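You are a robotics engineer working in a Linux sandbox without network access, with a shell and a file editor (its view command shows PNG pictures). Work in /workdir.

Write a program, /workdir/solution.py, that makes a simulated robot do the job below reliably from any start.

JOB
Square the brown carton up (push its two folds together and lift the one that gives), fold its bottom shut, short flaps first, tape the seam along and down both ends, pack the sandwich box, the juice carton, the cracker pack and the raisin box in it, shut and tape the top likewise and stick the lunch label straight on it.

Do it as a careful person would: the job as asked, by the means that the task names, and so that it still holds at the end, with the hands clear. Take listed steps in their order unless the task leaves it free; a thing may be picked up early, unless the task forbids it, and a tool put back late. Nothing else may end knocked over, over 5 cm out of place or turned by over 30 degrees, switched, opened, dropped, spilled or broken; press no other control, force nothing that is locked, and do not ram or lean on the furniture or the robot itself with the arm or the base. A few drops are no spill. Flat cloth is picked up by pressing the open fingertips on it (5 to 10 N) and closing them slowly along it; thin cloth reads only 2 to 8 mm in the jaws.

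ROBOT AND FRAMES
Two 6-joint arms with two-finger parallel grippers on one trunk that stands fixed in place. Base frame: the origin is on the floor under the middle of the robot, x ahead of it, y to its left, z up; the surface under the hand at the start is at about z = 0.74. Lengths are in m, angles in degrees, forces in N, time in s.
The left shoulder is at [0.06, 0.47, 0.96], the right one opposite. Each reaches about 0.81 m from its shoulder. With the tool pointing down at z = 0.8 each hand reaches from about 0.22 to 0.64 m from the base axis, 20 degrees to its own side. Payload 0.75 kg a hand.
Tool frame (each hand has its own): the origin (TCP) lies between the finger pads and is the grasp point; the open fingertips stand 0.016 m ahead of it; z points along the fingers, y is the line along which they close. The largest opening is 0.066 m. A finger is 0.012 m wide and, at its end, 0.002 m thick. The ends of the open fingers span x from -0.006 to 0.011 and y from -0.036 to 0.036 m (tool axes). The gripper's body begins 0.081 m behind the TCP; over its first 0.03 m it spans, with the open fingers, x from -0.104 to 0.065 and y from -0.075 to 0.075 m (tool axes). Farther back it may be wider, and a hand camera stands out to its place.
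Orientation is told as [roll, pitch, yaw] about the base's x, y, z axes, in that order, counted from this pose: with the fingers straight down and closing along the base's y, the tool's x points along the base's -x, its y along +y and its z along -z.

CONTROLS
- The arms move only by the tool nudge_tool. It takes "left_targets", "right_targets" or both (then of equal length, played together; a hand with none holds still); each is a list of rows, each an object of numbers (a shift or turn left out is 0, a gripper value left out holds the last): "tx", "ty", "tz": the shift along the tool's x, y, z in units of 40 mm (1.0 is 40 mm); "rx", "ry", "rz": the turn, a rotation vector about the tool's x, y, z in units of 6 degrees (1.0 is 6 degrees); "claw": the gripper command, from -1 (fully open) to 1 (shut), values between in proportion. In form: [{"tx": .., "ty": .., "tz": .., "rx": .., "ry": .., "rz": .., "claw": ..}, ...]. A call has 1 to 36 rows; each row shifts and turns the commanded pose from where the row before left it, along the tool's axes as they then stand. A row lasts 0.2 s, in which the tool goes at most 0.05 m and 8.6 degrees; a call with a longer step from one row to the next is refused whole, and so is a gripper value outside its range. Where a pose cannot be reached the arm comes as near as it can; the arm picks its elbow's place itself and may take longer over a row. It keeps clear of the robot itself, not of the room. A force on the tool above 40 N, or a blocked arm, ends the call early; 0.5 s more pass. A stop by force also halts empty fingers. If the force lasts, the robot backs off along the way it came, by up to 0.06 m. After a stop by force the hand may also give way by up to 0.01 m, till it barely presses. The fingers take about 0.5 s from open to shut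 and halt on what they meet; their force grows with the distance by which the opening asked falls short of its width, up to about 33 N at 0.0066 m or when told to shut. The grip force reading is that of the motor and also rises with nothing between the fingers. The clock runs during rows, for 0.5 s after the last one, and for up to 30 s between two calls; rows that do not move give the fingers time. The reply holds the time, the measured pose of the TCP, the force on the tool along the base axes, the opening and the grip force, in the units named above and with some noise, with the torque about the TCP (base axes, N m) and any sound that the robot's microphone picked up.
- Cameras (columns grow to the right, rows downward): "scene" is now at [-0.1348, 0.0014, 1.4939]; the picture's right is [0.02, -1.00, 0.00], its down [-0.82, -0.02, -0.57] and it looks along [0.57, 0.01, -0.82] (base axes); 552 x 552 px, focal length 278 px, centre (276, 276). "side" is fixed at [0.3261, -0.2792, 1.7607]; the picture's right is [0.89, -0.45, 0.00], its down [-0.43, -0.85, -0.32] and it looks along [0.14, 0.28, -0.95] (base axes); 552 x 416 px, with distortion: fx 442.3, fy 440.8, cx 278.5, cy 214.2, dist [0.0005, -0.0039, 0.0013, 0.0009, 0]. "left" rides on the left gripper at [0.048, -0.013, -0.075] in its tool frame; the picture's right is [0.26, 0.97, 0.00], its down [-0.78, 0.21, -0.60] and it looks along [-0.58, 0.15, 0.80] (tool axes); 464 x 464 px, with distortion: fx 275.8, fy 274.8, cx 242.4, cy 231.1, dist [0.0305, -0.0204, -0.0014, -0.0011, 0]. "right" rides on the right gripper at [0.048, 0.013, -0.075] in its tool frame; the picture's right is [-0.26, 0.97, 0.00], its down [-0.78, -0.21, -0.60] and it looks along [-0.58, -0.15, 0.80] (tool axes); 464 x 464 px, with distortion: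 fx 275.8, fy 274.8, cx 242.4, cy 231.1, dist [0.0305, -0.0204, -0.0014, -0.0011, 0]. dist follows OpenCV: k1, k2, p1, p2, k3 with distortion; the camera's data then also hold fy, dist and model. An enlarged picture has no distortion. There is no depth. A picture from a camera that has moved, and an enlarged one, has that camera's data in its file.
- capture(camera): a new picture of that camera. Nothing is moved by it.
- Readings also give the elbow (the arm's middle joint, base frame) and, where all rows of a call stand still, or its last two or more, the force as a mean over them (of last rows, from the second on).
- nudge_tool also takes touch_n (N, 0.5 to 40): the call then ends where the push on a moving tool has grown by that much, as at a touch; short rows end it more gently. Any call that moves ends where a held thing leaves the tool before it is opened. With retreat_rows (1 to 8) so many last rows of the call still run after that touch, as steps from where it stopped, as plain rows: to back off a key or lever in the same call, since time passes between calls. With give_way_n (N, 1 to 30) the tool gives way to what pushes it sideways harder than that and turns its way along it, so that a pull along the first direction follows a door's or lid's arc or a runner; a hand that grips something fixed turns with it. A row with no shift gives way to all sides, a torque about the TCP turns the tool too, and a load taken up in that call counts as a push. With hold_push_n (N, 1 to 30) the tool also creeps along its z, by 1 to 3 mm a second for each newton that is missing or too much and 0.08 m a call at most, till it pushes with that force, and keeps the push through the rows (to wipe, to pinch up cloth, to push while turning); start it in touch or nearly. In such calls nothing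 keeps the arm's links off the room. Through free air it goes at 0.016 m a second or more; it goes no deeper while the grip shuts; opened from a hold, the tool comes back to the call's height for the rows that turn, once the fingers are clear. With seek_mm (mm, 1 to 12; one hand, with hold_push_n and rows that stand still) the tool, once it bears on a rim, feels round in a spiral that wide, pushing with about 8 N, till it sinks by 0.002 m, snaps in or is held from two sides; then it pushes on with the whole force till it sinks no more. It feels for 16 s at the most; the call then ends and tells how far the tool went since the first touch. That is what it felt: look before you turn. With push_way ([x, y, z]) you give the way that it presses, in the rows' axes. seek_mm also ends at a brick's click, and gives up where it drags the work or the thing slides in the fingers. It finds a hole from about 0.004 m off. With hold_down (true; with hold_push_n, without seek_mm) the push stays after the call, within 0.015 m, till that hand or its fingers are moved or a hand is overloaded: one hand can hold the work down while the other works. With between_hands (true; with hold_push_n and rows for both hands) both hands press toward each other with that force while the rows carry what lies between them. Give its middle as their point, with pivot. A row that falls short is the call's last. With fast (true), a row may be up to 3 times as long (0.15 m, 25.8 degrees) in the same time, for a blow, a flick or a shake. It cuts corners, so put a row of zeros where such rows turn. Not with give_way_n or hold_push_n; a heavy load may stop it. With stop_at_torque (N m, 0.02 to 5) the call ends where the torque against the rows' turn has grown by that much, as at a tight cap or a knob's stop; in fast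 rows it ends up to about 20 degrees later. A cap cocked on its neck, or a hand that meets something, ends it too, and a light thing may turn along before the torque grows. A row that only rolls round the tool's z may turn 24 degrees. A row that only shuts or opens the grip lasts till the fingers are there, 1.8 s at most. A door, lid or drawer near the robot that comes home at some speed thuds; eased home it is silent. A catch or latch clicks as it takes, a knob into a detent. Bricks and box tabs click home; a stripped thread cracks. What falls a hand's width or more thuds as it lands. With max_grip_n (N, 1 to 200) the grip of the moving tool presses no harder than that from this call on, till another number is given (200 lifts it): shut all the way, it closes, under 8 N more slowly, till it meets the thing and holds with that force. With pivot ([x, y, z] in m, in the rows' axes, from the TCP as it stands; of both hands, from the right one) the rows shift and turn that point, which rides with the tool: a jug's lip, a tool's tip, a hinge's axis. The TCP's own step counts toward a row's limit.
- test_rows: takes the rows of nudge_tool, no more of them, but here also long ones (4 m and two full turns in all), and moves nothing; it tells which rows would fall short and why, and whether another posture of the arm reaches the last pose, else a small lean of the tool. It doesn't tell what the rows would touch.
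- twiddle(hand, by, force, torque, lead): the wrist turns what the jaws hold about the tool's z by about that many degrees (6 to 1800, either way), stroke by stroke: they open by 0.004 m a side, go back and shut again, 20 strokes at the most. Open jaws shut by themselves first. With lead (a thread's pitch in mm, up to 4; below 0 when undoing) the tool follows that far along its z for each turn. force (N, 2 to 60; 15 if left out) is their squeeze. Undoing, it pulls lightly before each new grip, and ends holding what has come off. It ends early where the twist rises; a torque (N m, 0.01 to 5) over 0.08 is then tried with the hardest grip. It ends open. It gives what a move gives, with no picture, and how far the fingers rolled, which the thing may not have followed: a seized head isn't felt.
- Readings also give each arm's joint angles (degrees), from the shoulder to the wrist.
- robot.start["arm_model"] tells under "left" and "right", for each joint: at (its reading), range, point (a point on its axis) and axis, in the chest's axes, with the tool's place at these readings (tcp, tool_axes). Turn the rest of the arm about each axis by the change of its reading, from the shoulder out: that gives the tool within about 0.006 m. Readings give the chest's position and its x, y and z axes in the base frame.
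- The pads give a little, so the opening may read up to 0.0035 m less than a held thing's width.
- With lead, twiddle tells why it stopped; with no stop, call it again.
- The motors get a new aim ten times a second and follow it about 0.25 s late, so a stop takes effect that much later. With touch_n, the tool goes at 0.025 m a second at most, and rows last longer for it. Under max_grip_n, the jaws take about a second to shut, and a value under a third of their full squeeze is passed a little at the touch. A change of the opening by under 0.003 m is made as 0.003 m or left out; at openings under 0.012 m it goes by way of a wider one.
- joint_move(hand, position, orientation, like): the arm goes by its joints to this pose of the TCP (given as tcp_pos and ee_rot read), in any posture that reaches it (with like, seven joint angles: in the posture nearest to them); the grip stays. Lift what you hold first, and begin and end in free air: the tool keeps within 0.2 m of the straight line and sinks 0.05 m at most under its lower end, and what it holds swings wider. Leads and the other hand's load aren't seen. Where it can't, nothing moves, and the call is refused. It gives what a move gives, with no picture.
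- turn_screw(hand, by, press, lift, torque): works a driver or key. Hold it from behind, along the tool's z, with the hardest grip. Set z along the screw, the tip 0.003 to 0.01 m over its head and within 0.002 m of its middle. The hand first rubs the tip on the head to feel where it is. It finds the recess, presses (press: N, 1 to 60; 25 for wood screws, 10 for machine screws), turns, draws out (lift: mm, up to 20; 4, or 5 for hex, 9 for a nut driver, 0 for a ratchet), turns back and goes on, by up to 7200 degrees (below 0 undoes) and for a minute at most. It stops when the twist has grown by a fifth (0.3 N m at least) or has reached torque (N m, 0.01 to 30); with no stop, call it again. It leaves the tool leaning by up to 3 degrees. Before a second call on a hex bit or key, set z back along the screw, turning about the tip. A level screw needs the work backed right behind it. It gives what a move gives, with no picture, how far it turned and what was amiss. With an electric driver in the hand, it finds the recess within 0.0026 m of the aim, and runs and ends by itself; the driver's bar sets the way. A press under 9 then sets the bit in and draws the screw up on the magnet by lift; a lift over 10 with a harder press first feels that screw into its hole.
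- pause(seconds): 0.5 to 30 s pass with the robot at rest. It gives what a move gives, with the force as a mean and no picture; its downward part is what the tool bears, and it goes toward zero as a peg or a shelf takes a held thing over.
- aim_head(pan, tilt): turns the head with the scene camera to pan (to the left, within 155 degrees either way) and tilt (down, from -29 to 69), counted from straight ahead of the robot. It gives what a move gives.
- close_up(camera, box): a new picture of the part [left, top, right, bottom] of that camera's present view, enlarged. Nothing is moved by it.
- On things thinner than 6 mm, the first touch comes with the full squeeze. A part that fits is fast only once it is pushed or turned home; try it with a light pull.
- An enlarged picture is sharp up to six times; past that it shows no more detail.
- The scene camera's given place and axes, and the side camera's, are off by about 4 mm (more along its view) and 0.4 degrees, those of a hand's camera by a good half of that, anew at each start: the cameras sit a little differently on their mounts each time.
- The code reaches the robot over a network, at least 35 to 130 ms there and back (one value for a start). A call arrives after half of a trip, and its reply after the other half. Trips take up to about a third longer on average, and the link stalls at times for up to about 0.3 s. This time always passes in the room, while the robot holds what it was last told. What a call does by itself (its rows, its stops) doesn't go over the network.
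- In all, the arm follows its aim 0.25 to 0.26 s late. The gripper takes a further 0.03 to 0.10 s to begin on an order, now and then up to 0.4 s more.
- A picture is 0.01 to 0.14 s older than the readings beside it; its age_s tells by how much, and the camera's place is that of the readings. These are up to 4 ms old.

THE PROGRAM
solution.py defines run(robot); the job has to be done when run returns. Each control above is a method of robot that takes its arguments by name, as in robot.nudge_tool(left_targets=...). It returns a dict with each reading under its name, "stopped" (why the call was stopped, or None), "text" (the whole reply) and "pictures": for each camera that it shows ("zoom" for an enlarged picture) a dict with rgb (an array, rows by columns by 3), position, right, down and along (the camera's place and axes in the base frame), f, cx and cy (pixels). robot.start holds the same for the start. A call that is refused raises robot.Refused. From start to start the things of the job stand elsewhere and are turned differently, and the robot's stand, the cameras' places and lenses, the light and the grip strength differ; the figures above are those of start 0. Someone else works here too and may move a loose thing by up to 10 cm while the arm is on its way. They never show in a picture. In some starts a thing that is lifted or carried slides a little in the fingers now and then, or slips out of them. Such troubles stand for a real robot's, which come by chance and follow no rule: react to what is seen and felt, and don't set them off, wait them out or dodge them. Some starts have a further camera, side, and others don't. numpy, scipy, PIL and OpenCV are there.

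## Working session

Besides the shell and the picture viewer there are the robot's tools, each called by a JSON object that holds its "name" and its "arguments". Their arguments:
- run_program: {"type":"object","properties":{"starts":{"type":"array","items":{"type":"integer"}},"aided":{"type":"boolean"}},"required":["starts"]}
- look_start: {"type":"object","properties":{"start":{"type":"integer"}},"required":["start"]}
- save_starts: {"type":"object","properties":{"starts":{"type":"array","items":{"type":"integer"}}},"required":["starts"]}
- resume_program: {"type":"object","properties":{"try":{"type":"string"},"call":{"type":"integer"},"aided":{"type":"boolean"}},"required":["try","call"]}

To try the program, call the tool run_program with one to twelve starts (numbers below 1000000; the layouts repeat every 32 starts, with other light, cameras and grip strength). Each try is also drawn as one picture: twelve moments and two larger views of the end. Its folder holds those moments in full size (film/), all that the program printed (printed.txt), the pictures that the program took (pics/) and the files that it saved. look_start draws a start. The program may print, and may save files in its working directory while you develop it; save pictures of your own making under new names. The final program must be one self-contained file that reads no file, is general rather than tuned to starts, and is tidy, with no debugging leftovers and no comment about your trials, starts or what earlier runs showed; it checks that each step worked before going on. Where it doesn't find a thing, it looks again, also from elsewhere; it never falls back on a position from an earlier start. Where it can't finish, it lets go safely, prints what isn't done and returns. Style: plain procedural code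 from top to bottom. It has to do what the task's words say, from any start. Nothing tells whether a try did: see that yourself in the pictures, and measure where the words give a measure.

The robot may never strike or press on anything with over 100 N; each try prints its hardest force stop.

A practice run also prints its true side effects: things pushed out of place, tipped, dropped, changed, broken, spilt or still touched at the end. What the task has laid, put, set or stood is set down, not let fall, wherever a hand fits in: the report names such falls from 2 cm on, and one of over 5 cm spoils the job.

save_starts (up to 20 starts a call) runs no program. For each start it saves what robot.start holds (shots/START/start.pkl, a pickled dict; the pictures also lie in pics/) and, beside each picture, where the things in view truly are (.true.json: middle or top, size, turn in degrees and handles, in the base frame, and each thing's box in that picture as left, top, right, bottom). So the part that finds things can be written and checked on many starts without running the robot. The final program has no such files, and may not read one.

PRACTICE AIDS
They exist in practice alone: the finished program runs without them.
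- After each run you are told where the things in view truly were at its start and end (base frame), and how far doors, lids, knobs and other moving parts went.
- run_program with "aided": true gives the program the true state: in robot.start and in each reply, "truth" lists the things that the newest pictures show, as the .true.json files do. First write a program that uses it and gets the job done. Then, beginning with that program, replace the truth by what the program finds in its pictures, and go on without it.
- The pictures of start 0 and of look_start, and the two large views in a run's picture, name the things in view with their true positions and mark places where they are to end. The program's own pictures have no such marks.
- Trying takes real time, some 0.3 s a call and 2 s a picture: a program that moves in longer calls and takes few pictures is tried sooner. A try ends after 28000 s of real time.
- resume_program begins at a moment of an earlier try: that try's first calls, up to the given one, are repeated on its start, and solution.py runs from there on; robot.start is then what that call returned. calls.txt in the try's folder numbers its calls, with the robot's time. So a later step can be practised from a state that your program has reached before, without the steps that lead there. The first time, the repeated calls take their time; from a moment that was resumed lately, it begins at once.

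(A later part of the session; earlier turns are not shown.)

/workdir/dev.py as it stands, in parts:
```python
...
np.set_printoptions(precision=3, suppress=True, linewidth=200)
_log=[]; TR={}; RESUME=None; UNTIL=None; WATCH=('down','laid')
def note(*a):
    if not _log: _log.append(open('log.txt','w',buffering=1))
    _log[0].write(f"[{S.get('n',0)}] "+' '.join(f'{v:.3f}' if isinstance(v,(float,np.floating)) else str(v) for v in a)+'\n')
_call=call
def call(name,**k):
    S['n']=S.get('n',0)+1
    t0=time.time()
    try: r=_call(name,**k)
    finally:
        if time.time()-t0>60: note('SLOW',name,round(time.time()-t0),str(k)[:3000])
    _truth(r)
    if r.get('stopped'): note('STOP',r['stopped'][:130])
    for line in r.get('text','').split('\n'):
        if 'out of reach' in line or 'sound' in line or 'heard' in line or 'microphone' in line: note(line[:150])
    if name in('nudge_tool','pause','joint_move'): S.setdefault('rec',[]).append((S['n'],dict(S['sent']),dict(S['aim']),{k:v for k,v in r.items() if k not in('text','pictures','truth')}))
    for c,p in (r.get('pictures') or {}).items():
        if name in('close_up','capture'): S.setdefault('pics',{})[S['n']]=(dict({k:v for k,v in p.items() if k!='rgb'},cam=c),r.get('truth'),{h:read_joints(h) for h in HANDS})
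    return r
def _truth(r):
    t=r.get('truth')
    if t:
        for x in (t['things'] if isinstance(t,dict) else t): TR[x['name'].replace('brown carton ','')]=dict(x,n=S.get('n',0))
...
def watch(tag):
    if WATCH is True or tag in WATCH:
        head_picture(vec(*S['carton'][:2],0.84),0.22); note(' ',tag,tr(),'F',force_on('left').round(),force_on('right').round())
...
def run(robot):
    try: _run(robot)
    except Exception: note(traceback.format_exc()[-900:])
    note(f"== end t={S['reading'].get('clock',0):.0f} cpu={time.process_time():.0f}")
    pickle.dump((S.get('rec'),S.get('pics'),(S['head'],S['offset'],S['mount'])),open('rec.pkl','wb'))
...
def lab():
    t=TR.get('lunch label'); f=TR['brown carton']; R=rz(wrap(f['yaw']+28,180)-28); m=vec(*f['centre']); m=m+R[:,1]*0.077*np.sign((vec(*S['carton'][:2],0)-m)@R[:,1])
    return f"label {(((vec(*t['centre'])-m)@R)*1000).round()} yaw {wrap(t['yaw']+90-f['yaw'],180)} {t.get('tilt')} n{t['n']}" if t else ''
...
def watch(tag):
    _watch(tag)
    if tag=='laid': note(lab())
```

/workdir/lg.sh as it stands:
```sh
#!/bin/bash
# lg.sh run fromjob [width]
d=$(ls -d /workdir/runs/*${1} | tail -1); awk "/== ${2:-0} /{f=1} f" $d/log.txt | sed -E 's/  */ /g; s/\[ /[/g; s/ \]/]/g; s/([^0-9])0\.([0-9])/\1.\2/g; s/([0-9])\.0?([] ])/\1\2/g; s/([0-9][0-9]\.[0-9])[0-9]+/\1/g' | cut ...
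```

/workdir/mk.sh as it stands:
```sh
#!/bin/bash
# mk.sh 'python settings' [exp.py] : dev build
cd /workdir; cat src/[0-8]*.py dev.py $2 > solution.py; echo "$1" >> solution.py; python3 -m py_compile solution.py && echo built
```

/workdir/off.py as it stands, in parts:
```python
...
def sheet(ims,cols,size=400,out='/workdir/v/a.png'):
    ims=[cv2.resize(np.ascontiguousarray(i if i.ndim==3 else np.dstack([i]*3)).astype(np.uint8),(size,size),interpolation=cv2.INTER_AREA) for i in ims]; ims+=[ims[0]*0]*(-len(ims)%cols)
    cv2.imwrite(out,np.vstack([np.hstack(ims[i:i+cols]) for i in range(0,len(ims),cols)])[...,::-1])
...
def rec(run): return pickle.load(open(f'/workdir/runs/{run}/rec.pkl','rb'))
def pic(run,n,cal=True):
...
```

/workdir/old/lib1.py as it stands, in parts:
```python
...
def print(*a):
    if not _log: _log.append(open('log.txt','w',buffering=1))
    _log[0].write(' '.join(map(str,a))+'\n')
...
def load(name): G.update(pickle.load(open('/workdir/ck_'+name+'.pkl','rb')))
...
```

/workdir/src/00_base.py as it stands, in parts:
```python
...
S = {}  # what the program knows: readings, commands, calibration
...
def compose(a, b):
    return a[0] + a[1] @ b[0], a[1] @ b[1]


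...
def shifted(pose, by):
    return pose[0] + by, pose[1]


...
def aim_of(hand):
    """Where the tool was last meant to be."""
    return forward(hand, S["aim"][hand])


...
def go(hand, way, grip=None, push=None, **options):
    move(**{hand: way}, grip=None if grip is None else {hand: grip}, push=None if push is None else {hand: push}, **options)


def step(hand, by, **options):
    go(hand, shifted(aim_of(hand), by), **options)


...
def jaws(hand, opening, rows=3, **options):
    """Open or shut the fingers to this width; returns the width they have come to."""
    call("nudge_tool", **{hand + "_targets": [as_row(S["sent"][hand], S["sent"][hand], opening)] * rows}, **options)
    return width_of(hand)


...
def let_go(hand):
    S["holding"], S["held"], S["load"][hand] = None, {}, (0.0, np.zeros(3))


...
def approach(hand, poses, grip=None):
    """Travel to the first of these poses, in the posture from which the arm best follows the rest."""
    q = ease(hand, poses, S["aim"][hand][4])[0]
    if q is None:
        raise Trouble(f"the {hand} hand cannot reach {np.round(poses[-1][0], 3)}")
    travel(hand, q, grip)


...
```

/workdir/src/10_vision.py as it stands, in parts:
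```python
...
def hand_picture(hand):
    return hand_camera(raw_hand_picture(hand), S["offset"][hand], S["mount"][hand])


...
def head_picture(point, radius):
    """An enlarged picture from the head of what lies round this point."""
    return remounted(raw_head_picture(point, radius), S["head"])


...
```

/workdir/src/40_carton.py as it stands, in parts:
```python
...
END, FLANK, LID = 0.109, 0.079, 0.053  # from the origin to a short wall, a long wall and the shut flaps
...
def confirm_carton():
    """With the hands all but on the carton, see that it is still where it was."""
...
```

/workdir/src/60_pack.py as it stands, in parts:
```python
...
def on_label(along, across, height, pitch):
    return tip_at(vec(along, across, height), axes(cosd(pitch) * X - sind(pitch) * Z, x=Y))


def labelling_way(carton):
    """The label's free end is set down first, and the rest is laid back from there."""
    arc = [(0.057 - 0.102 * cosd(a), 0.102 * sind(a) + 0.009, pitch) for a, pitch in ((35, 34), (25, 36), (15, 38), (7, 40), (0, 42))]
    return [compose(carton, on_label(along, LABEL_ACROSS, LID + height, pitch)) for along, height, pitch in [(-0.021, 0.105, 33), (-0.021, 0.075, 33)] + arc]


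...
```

```bash
cd /workdir; python3 - <<'E'
import re
s=open('dev.py').read()
old=s[s.index("    t0=time.time()\n"):s.index("    _truth(r)\n")]
new='''    t0=time.time(); c0=S['reading'].get('clock',0)
    try: r=_call(name,**k)
    except Trouble:
        if time.time()-t0>200: note('SLOW broken',name); raise Abort()
        raise
    dt,ds=time.time()-t0,r.get('clock',c0)-c0
    if TIMING: note('   ',name,f'real {dt:.1f} sim {ds:.1f}')
    if dt>45 and dt>20*ds:
        note('SLOW',name,round(dt),round(ds,1)); S['slow']=S.get('slow',0)+dt
        if S['slow']>PATIENCE: raise Abort()
'''
s=s.replace(old,new).replace("_log=[]; TR={};","class Abort(Exception): pass\nTIMING=False; PATIENCE=100\n_log=[]; TR={};")
open('dev.py','w').write(s)
E
cat > exp.py <<'E'
def lay_label(carton):
    u, way = carton[1][:, 0], labelling_way(carton)
    approach("right", way)
    confirm_carton()
    go("right", way[1], speed=0.04)
    let_go("right")
    go("right", way[2:], speed=0.03)
    watch("laid")
    jaws("right", 0.012)
    step("right", -0.03 * u, speed=0.03)
    head_picture(carton[0]+LID*Z,0.09); note(lab()); note(TR['lunch label'])
    hand_picture("right")
    raise Abort()
E
grep "== 17" runs/068_start10/log.txt; ./mk.sh "RESUME=('068_start10',17);TIMING=True" exp.py
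```

```text
[458] == 17 stick_label  t=904 cpu=54
built
```

{"name": "resume_program", "arguments": {"try": "068_start10", "call": 458, "aided": true}}

```text
start 10: the program ran to its end; ended at 957 s after 26 calls; force stops 0; side effects: none; picture: runs/069_start10/film.png
truly, at the start (base frame, m): brown carton middle [0.498, -0.055, 0.742], turned -73.0 degrees; sandwich box middle [0.57, 0.378, 0.764], turned 2.0 degrees; brown carton inside top [0.456, -0.069, 0.818], turned -73.0 degrees; juice carton middle [0.572, 0.301, 0.763], turned 2.0 degrees; cracker pack middle [0.574, 0.228, 0.758], turned 2.0 degrees; raisin box middle [0.576, 0.158, 0.755], turned 2.0 degrees; lunch label middle [0.612, -0.365, 0.815], turned -85.0 degrees; brown carton left bottom flap middle [0.408, -0.052, 0.748], turned to 0.0 degrees (shut 90.0, open 0.0); brown carton front bottom flap middle [0.413, -0.082, 0.742], turned to 0.0 degrees (shut 90.0, open 0.0); brown carton back bottom flap middle [0.458, -0.225, 0.751], turned to 0.0 degrees (shut 90.0, open 0.0); brown carton left wall middle [0.489, -0.027, 0.748], turned to 2.0 degrees (shut 90.0, open 0.0); brown carton back wall middle [0.542, -0.199, 0.751], turned to 178.0 degrees (shut 90.0, open 0.0); brown carton left top flap middle [0.571, -0.002, 0.748], turned to 0.0 degrees (shut 90.0, open 0.0); brown carton front top flap middle [0.583, -0.029, 0.742], turned to 0.0 degrees (shut 90.0, open 0.0); brown carton back top flap middle [0.627, -0.173, 0.751], turned to 0.0 degrees (shut 90.0, open 0.0); lunch tray middle [0.573, 0.271, 0.745], turned 2.0 degrees
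truly, at the end (base frame, m): brown carton middle [0.435, 0.019, 0.792], turned -32.0 degrees; sandwich box middle [0.34, -0.012, 0.767], turned 61.0 degrees; brown carton inside top [0.395, -0.047, 0.748], turned -32.0 degrees; juice carton middle [0.449, -0.079, 0.766], turned 57.0 degrees; cracker pack middle [0.4, -0.041, 0.757], turned 57.0 degrees; raisin box middle [0.411, -0.019, 0.782], turned 56.0 degrees; lunch label middle [0.372, -0.072, 0.845], turned -121.0 degrees; brown carton left top flap middle [0.339, -0.011, 0.839], turned to 90.0 degrees (shut 90.0, open 0.0); brown carton left wall middle [0.306, 0.008, 0.792], turned to 88.2 degrees (shut 90.0, open 0.0); brown carton back top flap middle [0.379, -0.082, 0.843], turned to 89.9 degrees (shut 90.0, open 0.0); brown carton front top flap middle [0.415, -0.014, 0.843], turned to 90.3 degrees (shut 90.0, open 0.0); brown carton back wall middle [0.359, -0.114, 0.792], turned to 91.8 degrees (shut 90.0, open 0.0); brown carton left bottom flap middle [0.339, -0.011, 0.745], turned to 89.7 degrees (shut 90.0, open 0.0); brown carton back bottom flap middle [0.379, -0.082, 0.742], turned to 90.0 degrees (shut 90.0, open 0.0); brown carton right top flap middle [0.455, -0.085, 0.839], turned to 90.0 degrees (shut 90.0, open 0.0); brown carton front bottom flap middle [0.415, -0.014, 0.742], turned to 90.0 degrees (shut 90.0, open 0.0)
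truly, parts that move: brown carton left bottom flap turns from 90 (shut) to 0 (open) degrees: 0 at the start, 0 to 135.2 on the way, 89.7 at the end; brown carton front bottom flap turns from 90 (shut) to 0 (open) degrees: 0 at the start, -2.1 to 90.3 on the way, 90 at the end; brown carton back bottom flap turns from 90 (shut) to 0 (open) degrees: 0 at the start, -1.5 to 90.3 on the way, 90 at the end; brown carton left wall turns from 90 (shut) to 0 (open) degrees: 2 at the start, 2 to 135 on the way, 88.2 at the end; brown carton back wall turns from 90 (shut) to 0 (open) degrees: 178 at the start, 45 to 178 on the way, 91.8 at the end; brown carton left top flap turns from 90 (shut) to 0 (open) degrees: 0 at the start, 0 to 126.6 on the way, 90 at the end; brown carton front top flap turns from 90 (shut) to 0 (open) degrees: 0 at the start, 0 to 90.3 on the way, 90.3 at the end; brown carton back top flap turns from 90 (shut) to 0 (open) degrees: 0 at the start, -2.6 to 90.3 on the way, 89.9 at the end
```

```bash
cd /workdir; ./lg.sh 069_start10 17 400; ls runs/069_start10/pics; sed -n 1,200p off.py | head -40
```

```text
[458] == 17 stick_label t=904 cpu=1
[459] nudge_tool real 1.2 sim 3.3
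[460] close_up real .6 sim .0
[460] seen upright [.4 -.045] [-31 -1 89 90 89 87] .050 | m[.397 -.048 .792] y-31 t90 btf=90
[460] here 7.624
[461] close_up real .7 sim .0
[462] close_up real .6 sim .0
[463] close_up real .6 sim .0
[464] nudge_tool real 2.2 sim 6.3
[465] joint_move real .7 sim 1.7
[466] nudge_tool real 1.4 sim 3.7
[467] nudge_tool real .5 sim 1.2
[468] capture real .9 sim .0
[468] label [5 1 0] .500 .561
[469] nudge_tool real .8 sim 2.1
[470] nudge_tool real 1 sim 1.6
[471] nudge_tool real 1.8 sim 2.5
[472] nudge_tool real 1.7 sim 2.6
[473] nudge_tool real 4.6 sim 8.0
[474] nudge_tool real 3 sim 4.6
[475] joint_move real 1.1 sim 1.6
[476] nudge_tool real 3.1 sim 5.1
[477] close_up real .6 sim .0
[477] confirm [0 0 0] 0
[478] nudge_tool real 1 sim 1.6
[479] nudge_tool real 3.1 sim 3.4
[480] close_up real .6 sim .0
[480] laid | m[.397 -.048 .792] y-32 t90 bbf=90 btf=90 fbf=90 ftf=90 lbf=90 ltf=90 lw=88 rtf=90 F [1 -0 -0] [-2 1 7]
[480] label [-1 -33 66] yaw 1 1 n480
[481] nudge_tool real 12.8 sim 1.4
[482] nudge_tool real 38.9 sim 1.7
[483] close_up real 7.6 sim .0
[483] label [-5 -34 53] yaw 1 0 n483
[483] {'name': 'lunch label', 'centre': [.372, -.072, .845], 'size': [.076, .114, .0], 'yaw': -121.0, 'tilt': 0, 'foot_top_z': [.845, .846], 'n': 483}
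[484] capture real 14.6 sim .0
[484] Traceback (most recent call last):
 File "solution.py", line 2253, in run
 try: _run(robot)
 ~~~~^^^^^^^
 File "solution.py", line 2166, in run
 see_to(*step_of_job)
 ~~~~~~^^^^^^^^^^^^^^
 File "solution.py", line 2244, in see_to
 _see_to(f,*a)
 ~~~~~~~^^^^^^
 File "solution.py", line 2128, in see_to
 if step_of_job(*arguments):
 ~~~~~~~~~~~^^^^^^^^^^^^
 File "solution.py", line 2085, in stick_label
 return lay_label(carton)
 File "solution.py", line 2279, in lay_label
 raise Abort()
<run_path>.Abort

[484] == end t=956 cpu=2
510_right.json
510_right.png
512_zoom.json
512_zoom.png
513_zoom.json
513_zoom.png
514_zoom.json
514_zoom.png
515_zoom.json
515_zoom.png
520_right.json
520_right.png
530_zoom.json
530_zoom.png
533_zoom.json
533_zoom.png
536_zoom.json
536_zoom.png
537_right.json
537_right.png
import pickle,sys,glob,time,warnings
warnings.filterwarnings('ignore')
for f in sorted(glob.glob('/workdir/src/[0-8]*.py')): exec(open(f).read())
np.set_printoptions(precision=4,suppress=True,linewidth=200)
def note(*a): print(*a)
def data(s):
    return pickle.load(open(sorted(glob.glob(f'/workdir/runs/05[46]_start{s}/data.pkl')+glob.glob(f'/workdir/runs/057_start{s}/data.pkl'))[-1],'rb'))
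def calibrated(D,tag):
    p=dict(D[tag][0]); head,offset,mount=D['cal']
    return hand_camera(p,offset[p['hand']],mount[p['hand']]) if 'hand' in p else remounted(p,head)
def sheet(ims,cols,size=400,out='/workdir/v/a.png'):
    ims=[cv2.resize(np.ascontiguousarray(i if i.ndim==3 else np.dstack([i]*3)).astype(np.uint8),(size,size),interpolation=cv2.INTER_AREA) for i in ims]; ims+=[ims[0]*0]*(-len(ims)%cols)
    cv2.imwrite(out,np.vstack([np.hstack(ims[i:i+cols]) for i in range(0,len(ims),cols)])[...,::-1])
def drawn(cam,solids,col=(0,255,0),im=None):
    im=cam['rgb'].copy() if im is None else im
    for p in outline(cam,np.array(solids),3)[1]: cv2.circle(im,(int(p[0]),int(p[1])),1,col,-1)
    return im
import functools
@functools.lru_cache(None)
def rec(run): return pickle.load(open(f'/workdir/runs/{run}/rec.pkl','rb'))
def pic(run,n,cal=True):
    _,pics,(head,offset,mount)=rec(run); p,t,q=pics[n]; p=dict(p); k=sorted(pics).index(n)
    files=[f for f in sorted(glob.glob(f'/workdir/runs/{run}/pics/*.png')) if '/000_' not in f]
    files=files[-len(pics):]
    p['rgb']=cv2.imread(files[k])[...,::-1].copy(); c=p['cam']
    if cal: p=hand_camera(dict(p,hand=c,joints=q[c]),offset[c],mount[c]) if c in HANDS else remounted(p,head)
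    p['T']={x['name'].replace('brown carton ',''):x for x in (t['things'] if isinstance(t,dict) else t or [])}
    return p
```

```bash
cd /workdir && python3 -c "
from off import *
ims=[cv2.imread(f'runs/069_start10/pics/{n}.png')[...,::-1] for n in ('533_zoom','536_zoom','537_right')]
sheet(ims,3,600)"
```

```text
(no output)
```

View /workdir/v/a.png

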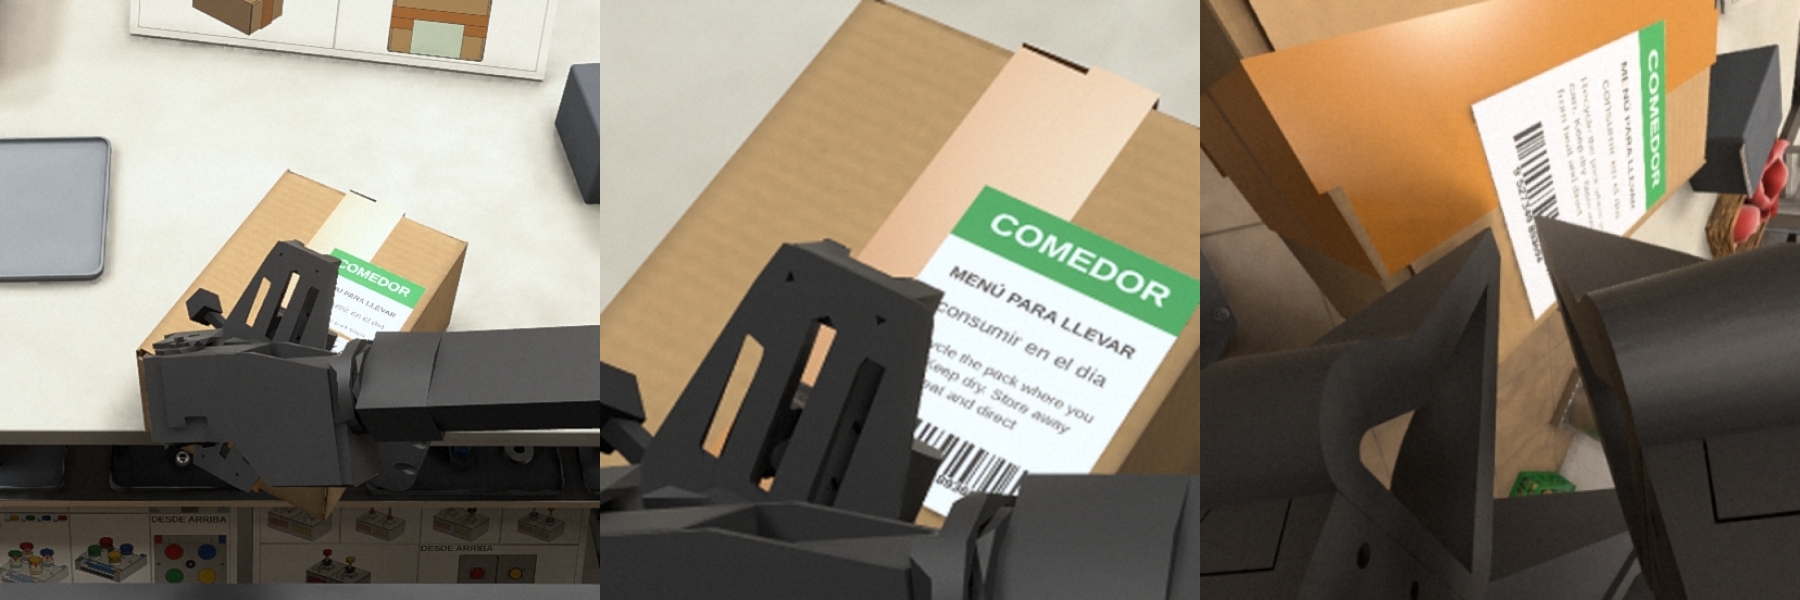

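```bash
cd /workdir; python3 - <<'E'
import json,glob
for f in sorted(glob.glob('/workdir/shots/0/pics/*.true.json')+glob.glob('/workdir/shots/0/*.true.json'))[:1]:
    t=json.load(open(f)); 
    print(f, t.keys() if isinstance(t,dict) else len(t))
    for k in t:
        if k!='things': print(k, str(t[k])[:900])
E
```

```text
/workdir/shots/0/pics/000_left.true.json dict_keys(['time_s', 'things'])
time_s 0.0
```

```bash
cd /workdir && cat > exp.py <<'E'
LABEL_ACROSS=-0.016
def lay_label(carton):
    global TIMING
    u, way = carton[1][:, 0], labelling_way(carton)
    approach("right", way)
    go("right", way[1], speed=0.04)
    let_go("right")
    TIMING=True
    go("right", way[2:], speed=0.03)
    watch("laid"); note(TR['lunch label'])
    jaws("right", 0.012)
    step("right", -0.03 * u, speed=0.03)
    head_picture(carton[0]+LID*Z,0.09); note(lab()); note(TR['lunch label'])
    call("pause",seconds=0.5)
    raise Abort()
E
sed -i "s/    except Exception: note(traceback.format_exc()\[-900:\])/    except Abort: note('abort')\n    except Exception: note(traceback.format_exc()[-900:])/" dev.py; ./mk.sh "RESUME=('068_start10',17)" exp.py
```

```text
built
```

{"name": "resume_program", "arguments": {"try": "068_start10", "call": 458, "aided": true}}

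```text
start 10: the program ran to its end; ended at 958 s after 25 calls; force stops 0; side effects: none; picture: runs/070_start10/film.png
truly, at the start (base frame, m): brown carton middle [0.498, -0.055, 0.742], turned -73.0 degrees; sandwich box middle [0.57, 0.378, 0.764], turned 2.0 degrees; brown carton inside top [0.456, -0.069, 0.818], turned -73.0 degrees; juice carton middle [0.572, 0.301, 0.763], turned 2.0 degrees; cracker pack middle [0.574, 0.228, 0.758], turned 2.0 degrees; raisin box middle [0.576, 0.158, 0.755], turned 2.0 degrees; lunch label middle [0.612, -0.365, 0.815], turned -85.0 degrees; brown carton left bottom flap middle [0.408, -0.052, 0.748], turned to 0.0 degrees (shut 90.0, open 0.0); brown carton front bottom flap middle [0.413, -0.082, 0.742], turned to 0.0 degrees (shut 90.0, open 0.0); brown carton back bottom flap middle [0.458, -0.225, 0.751], turned to 0.0 degrees (shut 90.0, open 0.0); brown carton left wall middle [0.489, -0.027, 0.748], turned to 2.0 degrees (shut 90.0, open 0.0); brown carton back wall middle [0.542, -0.199, 0.751], turned to 178.0 degrees (shut 90.0, open 0.0); brown carton left top flap middle [0.571, -0.002, 0.748], turned to 0.0 degrees (shut 90.0, open 0.0); brown carton front top flap middle [0.583, -0.029, 0.742], turned to 0.0 degrees (shut 90.0, open 0.0); brown carton back top flap middle [0.627, -0.173, 0.751], turned to 0.0 degrees (shut 90.0, open 0.0); lunch tray middle [0.573, 0.271, 0.745], turned 2.0 degrees
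truly, at the end (base frame, m): brown carton middle [0.435, 0.019, 0.792], turned -31.0 degrees; lunch label middle [0.382, -0.057, 0.845], turned -121.0 degrees; brown carton left top flap middle [0.339, -0.011, 0.839], turned to 90.0 degrees (shut 90.0, open 0.0); brown carton left wall middle [0.306, 0.008, 0.792], turned to 88.2 degrees (shut 90.0, open 0.0); brown carton back top flap middle [0.379, -0.082, 0.843], turned to 89.9 degrees (shut 90.0, open 0.0); brown carton front top flap middle [0.415, -0.014, 0.843], turned to 90.3 degrees (shut 90.0, open 0.0); brown carton back wall middle [0.359, -0.115, 0.792], turned to 91.8 degrees (shut 90.0, open 0.0); brown carton right top flap middle [0.455, -0.085, 0.839], turned to 90.0 degrees (shut 90.0, open 0.0); brown carton front bottom flap middle [0.415, -0.014, 0.742], turned to 90.0 degrees (shut 90.0, open 0.0); brown carton right wall middle [0.488, -0.104, 0.792], turned to 88.2 degrees (shut 90.0, open 0.0); lunch tray middle [0.573, 0.271, 0.745], turned 2.0 degrees
truly, parts that move: brown carton left bottom flap turns from 90 (shut) to 0 (open) degrees: 0 at the start, 0 to 0 on the way, 0 at the end; brown carton front bottom flap turns from 90 (shut) to 0 (open) degrees: 0 at the start, 0 to 90 on the way, 90 at the end; brown carton back bottom flap turns from 90 (shut) to 0 (open) degrees: 0 at the start, 0 to 0 on the way, 0 at the end; brown carton left wall turns from 90 (shut) to 0 (open) degrees: 2 at the start, 2 to 88.2 on the way, 88.2 at the end; brown carton back wall turns from 90 (shut) to 0 (open) degrees: 178 at the start, 91.8 to 178 on the way, 91.8 at the end; brown carton left top flap turns from 90 (shut) to 0 (open) degrees: 0 at the start, 0 to 90 on the way, 90 at the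 end; brown carton front top flap turns from 90 (shut) to 0 (open) degrees: 0 at the start, 0 to 90.3 on the way, 90.3 at the end; brown carton back top flap turns from 90 (shut) to 0 (open) degrees: 0 at the start, 0 to 89.9 on the way, 89.9 at the end
```

```bash
cd /workdir; ./lg.sh 070_start10 17 200 | tail -14
```

```text
[468] label [5.5 1 0] .000 .584
[478] nudge_tool real 3 sim 3.4
[479] close_up real .9 sim .0
[479] laid | m[.397 -.048 .792] y-31 t90 btf=90 ftf=90 ltf=90 lw=88 rtf=90 rw=88 F [0 -0 -0] [-3 -7 6]
[479] label [-2 -16 65] yaw .0 2 n479
[479] {'name': 'lunch label', 'centre': [.385, -.06, .857], 'size': [.076, .114, .0], 'yaw': -121.0, 'tilt': 2, 'foot_top_z': [.845, .87], 'n': 479}
[480] nudge_tool real 1.1 sim 1.4
[481] nudge_tool real 1.1 sim 1.6
[482] close_up real .6 sim .0
[482] label [-6 -15 53] yaw .0 0 n482
[482] {'name': 'lunch label', 'centre': [.382, -.057, .845], 'size': [.076, .114, .0], 'yaw': -121.0, 'tilt': 0, 'foot_top_z': [.845, .845], 'n': 482}
[483] pause real .4 sim 1.1
[483] abort
[483] == end t=958 cpu=2
```

```bash
cd /workdir && cat > t8.py <<'E'
from off import *
for run in sys.argv[1:]:
    _,pics,_=rec(run); print('##',run)
    last=None
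    for n in sorted(pics):
        t=pics[n][1]
        for x in (t['things'] if isinstance(t,dict) else t or []):
            if x['name']=='lunch label' and x['centre'][2]>0.83:
                s=(x['centre'],x['yaw'],x['tilt'],x.get('foot_top_z'))
                if s!=last and x['centre'][2]<0.87: print(n,*s)
                last=s
E
python3 t8.py 066_start6 066_start1 067_start12 068_start5 068_start11 068_start15 068_start3 068_start10; python3 - <<'E'
import pickle
_,pics,_=pickle.load(open('/workdir/runs/068_start11/rec.pkl','rb'))
t=pics[max(pics)][1]
for x in (t['things'] if isinstance(t,dict) else t): print(x)
E
```

```text
## 066_start6
545 [0.343, -0.074, 0.857] -118.0 1 [0.845, 0.869]
569 [0.339, -0.073, 0.845] -118.0 1 [0.845, 0.846]
592 [0.342, -0.076, 0.845] -119.0 0 [0.845, 0.845]
## 066_start1
468 [0.34, -0.072, 0.857] -120.0 2 [0.845, 0.869]
474 [0.336, -0.071, 0.845] -119.0 0 [0.845, 0.846]
497 [0.343, -0.074, 0.845] -119.0 0 [0.845, 0.845]
## 067_start12
468 [0.313, -0.093, 0.857] -124.0 2 [0.845, 0.87]
473 [0.309, -0.09, 0.845] -124.0 0 [0.845, 0.846]
496 [0.308, -0.093, 0.845] -121.0 0 [0.844, 0.845]
## 068_start5
485 [0.324, -0.1, 0.857] -124.0 1 [0.845, 0.87]
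490 [0.32, -0.097, 0.845] -124.0 0 [0.845, 0.846]
513 [0.317, -0.098, 0.845] -120.0 0 [0.845, 0.845]
## 068_start11
508 [0.331, -0.075, 0.857] -119.0 1 [0.844, 0.869]
513 [0.327, -0.073, 0.845] -119.0 0 [0.845, 0.845]
536 [0.336, -0.079, 0.845] -116.0 0 [0.845, 0.845]
## 068_start15
520 [0.345, -0.071, 0.857] -119.0 1 [0.844, 0.87]
526 [0.342, -0.069, 0.845] -119.0 1 [0.845, 0.846]
549 [0.346, -0.071, 0.845] -117.0 0 [0.844, 0.845]
## 068_start3
557 [0.313, -0.056, 0.857] -119.0 2 [0.845, 0.87]
570 [0.309, -0.054, 0.845] -120.0 0 [0.845, 0.846]
593 [0.312, -0.054, 0.845] -117.0 0 [0.845, 0.845]
## 068_start10
480 [0.378, -0.076, 0.857] -121.0 1 [0.845, 0.87]
{'name': 'brown carton', 'centre': [0.386, 0.015, 0.792], 'size': [0.21, 0.101, 0.004], 'yaw': -27.0, 'tilt': 90, 'foot_top_z': [0.742, 0.843]}
{'name': 'sandwich box', 'centre': [0.298, -0.017, 0.767], 'size': [0.125, 0.052, 0.04], 'yaw': -120.0, 'tilt': 0, 'foot_top_z': [0.747, 0.787]}
{'name': 'brown carton inside', 'top': [0.351, -0.054, 0.748], 'size': [0.198, 0.138], 'yaw': -27.0}
{'name': 'juice carton', 'centre': [0.412, -0.075, 0.766], 'size': [0.118, 0.047, 0.038], 'yaw': -119.0, 'tilt': 0, 'foot_top_z': [0.747, 0.785]}
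{'name': 'cracker pack', 'centre': [0.359, -0.043, 0.757], 'size': [0.1, 0.045, 0.028], 'yaw': -118.0, 'tilt': 0, 'foot_top_z': [0.743, 0.771]}
{'name': 'raisin box', 'centre': [0.37, -0.023, 0.782], 'size': [0.062, 0.042, 0.022], 'yaw': 63.0, 'tilt': 0, 'foot_top_z': [0.771, 0.793]}
{'name': 'lunch label', 'centre': [0.336, -0.079, 0.845], 'size': [0.076, 0.114, 0.0], 'yaw': -116.0, 'tilt': 0, 'foot_top_z': [0.845, 0.845]}
{'name': 'red tape gun', 'centre': [0.282, -0.425, 0.769], 'size': [0.307, 0.125, 0.058], 'yaw': -92.0, 'tilt': 0, 'foot_top_z': [0.74, 0.798], 'handles': [[0.268, -0.331, 0.769]]}
{'name': 'lunch tray', 'centre': [0.357, 0.266, 0.745], 'size': [0.17, 0.3, 0.01], 'yaw': -91.0, 'tilt': 0, 'foot_top_z': [0.74, 0.75]}
{'name': 'label feeder', 'centre': [0.454, -0.32, 0.777], 'size': [0.12, 0.118, 0.075], 'yaw': -66.0, 'tilt': 0, 'foot_top_z': [0.74, 0.815]}
{'name': 'brown carton back wall', 'centre': [0.322, -0.125, 0.792], 'moves': 'turns', 'axis': [0.0, 0.0, -1.0], 'pivot': [0.416, -0.171, 0.792], 'now': 92.3, 'shut_open': [90.0, 0.0]}
{'name': 'brown carton back top flap', 'centre': [0.339, -0.091, 0.843], 'handles': [[0.353, -0.064, 0.843]], 'moves': 'turns', 'axis': [-0.89, 0.45, 0.0], 'pivot': [0.322, -0.125, 0.843], 'now': 90.2, 'shut_open': [90.0, 0.0]}
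```

```bash
cd /workdir && cat > exp.py <<'E'
PATIENCE=800
def lay_label(carton):
    global TIMING
    u, way = carton[1][:, 0], labelling_way(carton)
    approach("right", way)
    confirm_carton()
    go("right", way[1], speed=0.04)
    let_go("right")
    go("right", way[2:], speed=0.03)
    watch("laid")
    TIMING=True
    jaws("right", 0.012)
    step("right", -0.03 * u, speed=0.03)
    for across in (0.031,-0.031,0):
        P=lambda along,height: compose(carton,on_label(along,LABEL_ACROSS+across,LID+height,42))
        t0=time.time()
        go("right",[shifted(aim_of("right"),0.012*Z),P(0.055,0.02)],speed=0.24)
        if time.time()-t0<5: break
        go("right",[P(0.055,0.005),P(-0.06,0.005)],speed=0.1)
    raise Abort()
E
./mk.sh "RESUME=('068_start10',17)" exp.py
```

```text
built
```

{"name": "resume_program", "arguments": {"try": "068_start10", "call": 458, "aided": true}}

```text
start 10: the program ran to its end; ended at 967 s after 30 calls; force stops 0; side effects: none; picture: runs/071_start10/film.png
truly, at the start (base frame, m): brown carton middle [0.498, -0.055, 0.742], turned -73.0 degrees; sandwich box middle [0.57, 0.378, 0.764], turned 2.0 degrees; brown carton inside top [0.456, -0.069, 0.818], turned -73.0 degrees; juice carton middle [0.572, 0.301, 0.763], turned 2.0 degrees; cracker pack middle [0.574, 0.228, 0.758], turned 2.0 degrees; raisin box middle [0.576, 0.158, 0.755], turned 2.0 degrees; lunch label middle [0.612, -0.365, 0.815], turned -85.0 degrees; brown carton left bottom flap middle [0.408, -0.052, 0.748], turned to 0.0 degrees (shut 90.0, open 0.0); brown carton front bottom flap middle [0.413, -0.082, 0.742], turned to 0.0 degrees (shut 90.0, open 0.0); brown carton back bottom flap middle [0.458, -0.225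, 0.751], turned to 0.0 degrees (shut 90.0, open 0.0); brown carton left wall middle [0.489, -0.027, 0.748], turned to 2.0 degrees (shut 90.0, open 0.0); brown carton back wall middle [0.542, -0.199, 0.751], turned to 178.0 degrees (shut 90.0, open 0.0); brown carton left top flap middle [0.571, -0.002, 0.748], turned to 0.0 degrees (shut 90.0, open 0.0); brown carton front top flap middle [0.583, -0.029, 0.742], turned to 0.0 degrees (shut 90.0, open 0.0); brown carton back top flap middle [0.627, -0.173, 0.751], turned to 0.0 degrees (shut 90.0, open 0.0); lunch tray middle [0.573, 0.271, 0.745], turned 2.0 degrees
truly, at the end (base frame, m): brown carton middle [0.435, 0.019, 0.792], turned -31.0 degrees; lunch label middle [0.373, -0.072, 0.846], turned -121.0 degrees; brown carton left top flap middle [0.339, -0.011, 0.839], turned to 90.0 degrees (shut 90.0, open 0.0); brown carton back top flap middle [0.379, -0.082, 0.843], turned to 89.9 degrees (shut 90.0, open 0.0); brown carton left wall middle [0.306, 0.008, 0.792], turned to 88.2 degrees (shut 90.0, open 0.0); brown carton front top flap middle [0.416, -0.014, 0.843], turned to 90.3 degrees (shut 90.0, open 0.0); brown carton back wall middle [0.359, -0.115, 0.792], turned to 91.8 degrees (shut 90.0, open 0.0); brown carton right top flap middle [0.455, -0.085, 0.839], turned to 90.0 degrees (shut 90.0, open 0.0); brown carton right wall middle [0.488, -0.104, 0.792], turned to 88.2 degrees (shut 90.0, open 0.0); lunch tray middle [0.573, 0.271, 0.745], turned 2.0 degrees
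truly, parts that move: brown carton left bottom flap turns from 90 (shut) to 0 (open) degrees: 0 at the start, 0 to 0 on the way, 0 at the end; brown carton front bottom flap turns from 90 (shut) to 0 (open) degrees: 0 at the start, 0 to 90 on the way, 90 at the end; brown carton back bottom flap turns from 90 (shut) to 0 (open) degrees: 0 at the start, 0 to 0 on the way, 0 at the end; brown carton left wall turns from 90 (shut) to 0 (open) degrees: 2 at the start, 2 to 88.2 on the way, 88.2 at the end; brown carton back wall turns from 90 (shut) to 0 (open) degrees: 178 at the start, 91.8 to 178 on the way, 91.8 at the end; brown carton left top flap turns from 90 (shut) to 0 (open) degrees: 0 at the start, 0 to 90 on the way, 90 at the end; brown carton front top flap turns from 90 (shut) to 0 (open) degrees: 0 at the start, 0 to 90.3 on the way, 90.3 at the end; brown carton back top flap turns from 90 (shut) to 0 (open) degrees: 0 at the start, 0 to 89.9 on the way, 89.9 at the end
```

```bash
cd /workdir; ./lg.sh 071_start10 17 120 | tail -18
```

```text
[480] label [-1 -33 65] yaw .0 2 n480
[481] nudge_tool real 8 sim 1.5
[482] nudge_tool real 67.3 sim 1.5
[482] SLOW nudge_tool 67 1.500
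[483] nudge_tool real 81.7 sim 1.4
[483] SLOW nudge_tool 82 1.400
[484] nudge_tool real 124.8 sim 2.0
[484] SLOW nudge_tool 125 2.000
[485] nudge_tool real 96.9 sim 1.3
[485] SLOW nudge_tool 97 1.300
[486] nudge_tool real 128.1 sim 2.0
[486] SLOW nudge_tool 128 2.000
[487] nudge_tool real 84.3 sim 1.4
[487] SLOW nudge_tool 84 1.400
[488] nudge_tool real 140.7 sim 2.1
[488] SLOW nudge_tool 141 2.100
[488] abort
[488] == end t=967 cpu=2
```

```bash
cd /workdir && python3 -c "
from off import *
_,pics,_=rec('068_start10')
ns=[n for n in sorted(pics) if n<32]
ims=[pic('068_start10',n)['rgb'] for n in ns]
print(ns,[i.shape for i in ims])
best=[pic('068_start10',n) for n in ns if pics[n][0]['cam']!='zoom']
sheet([p['rgb'] for p in best][:12],4,300)"; ls v pics | head -30
```

```text
[6, 7, 9, 11, 13, 15, 17, 21, 25, 27, 29, 31] [(552, 552, 3), (552, 552, 3), (464, 464, 3), (464, 464, 3), (464, 464, 3), (464, 464, 3), (464, 464, 3), (464, 464, 3), (552, 552, 3), (464, 464, 3), (464, 464, 3), (464, 464, 3)]
pics:

v:
a.png
lay.png
m0.png
```

View /workdir/v/a.png

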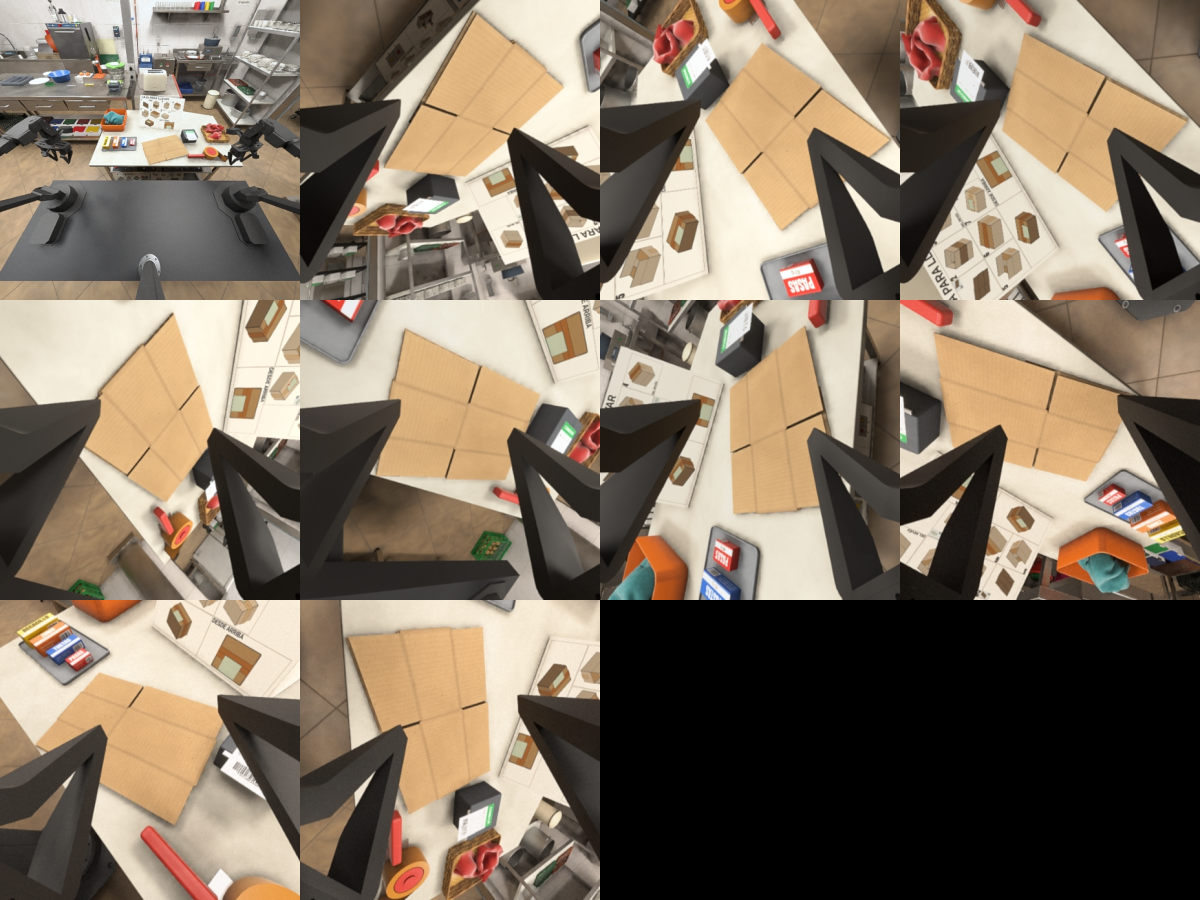

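```bash
cd /workdir && cat > exp.py <<'E'
LABEL_ACROSS=0.0
def lay_label(carton):
    global TIMING
    u, way = carton[1][:, 0], labelling_way(carton)
    approach("right", way)
    confirm_carton()
    go("right", way[1], speed=0.04)
    let_go("right")
    go("right", way[2:], speed=0.03)
    TIMING=True
    watch("laid")
    jaws("right", 0.012)
    step("right", -0.03 * u, speed=0.03)
    head_picture(carton[0]+LID*Z,0.09); note(lab(),TR['lunch label']['foot_top_z'])
    raise Abort()
E
./mk.sh "RESUME=('068_start10',17)" exp.py
```

```text
built
```

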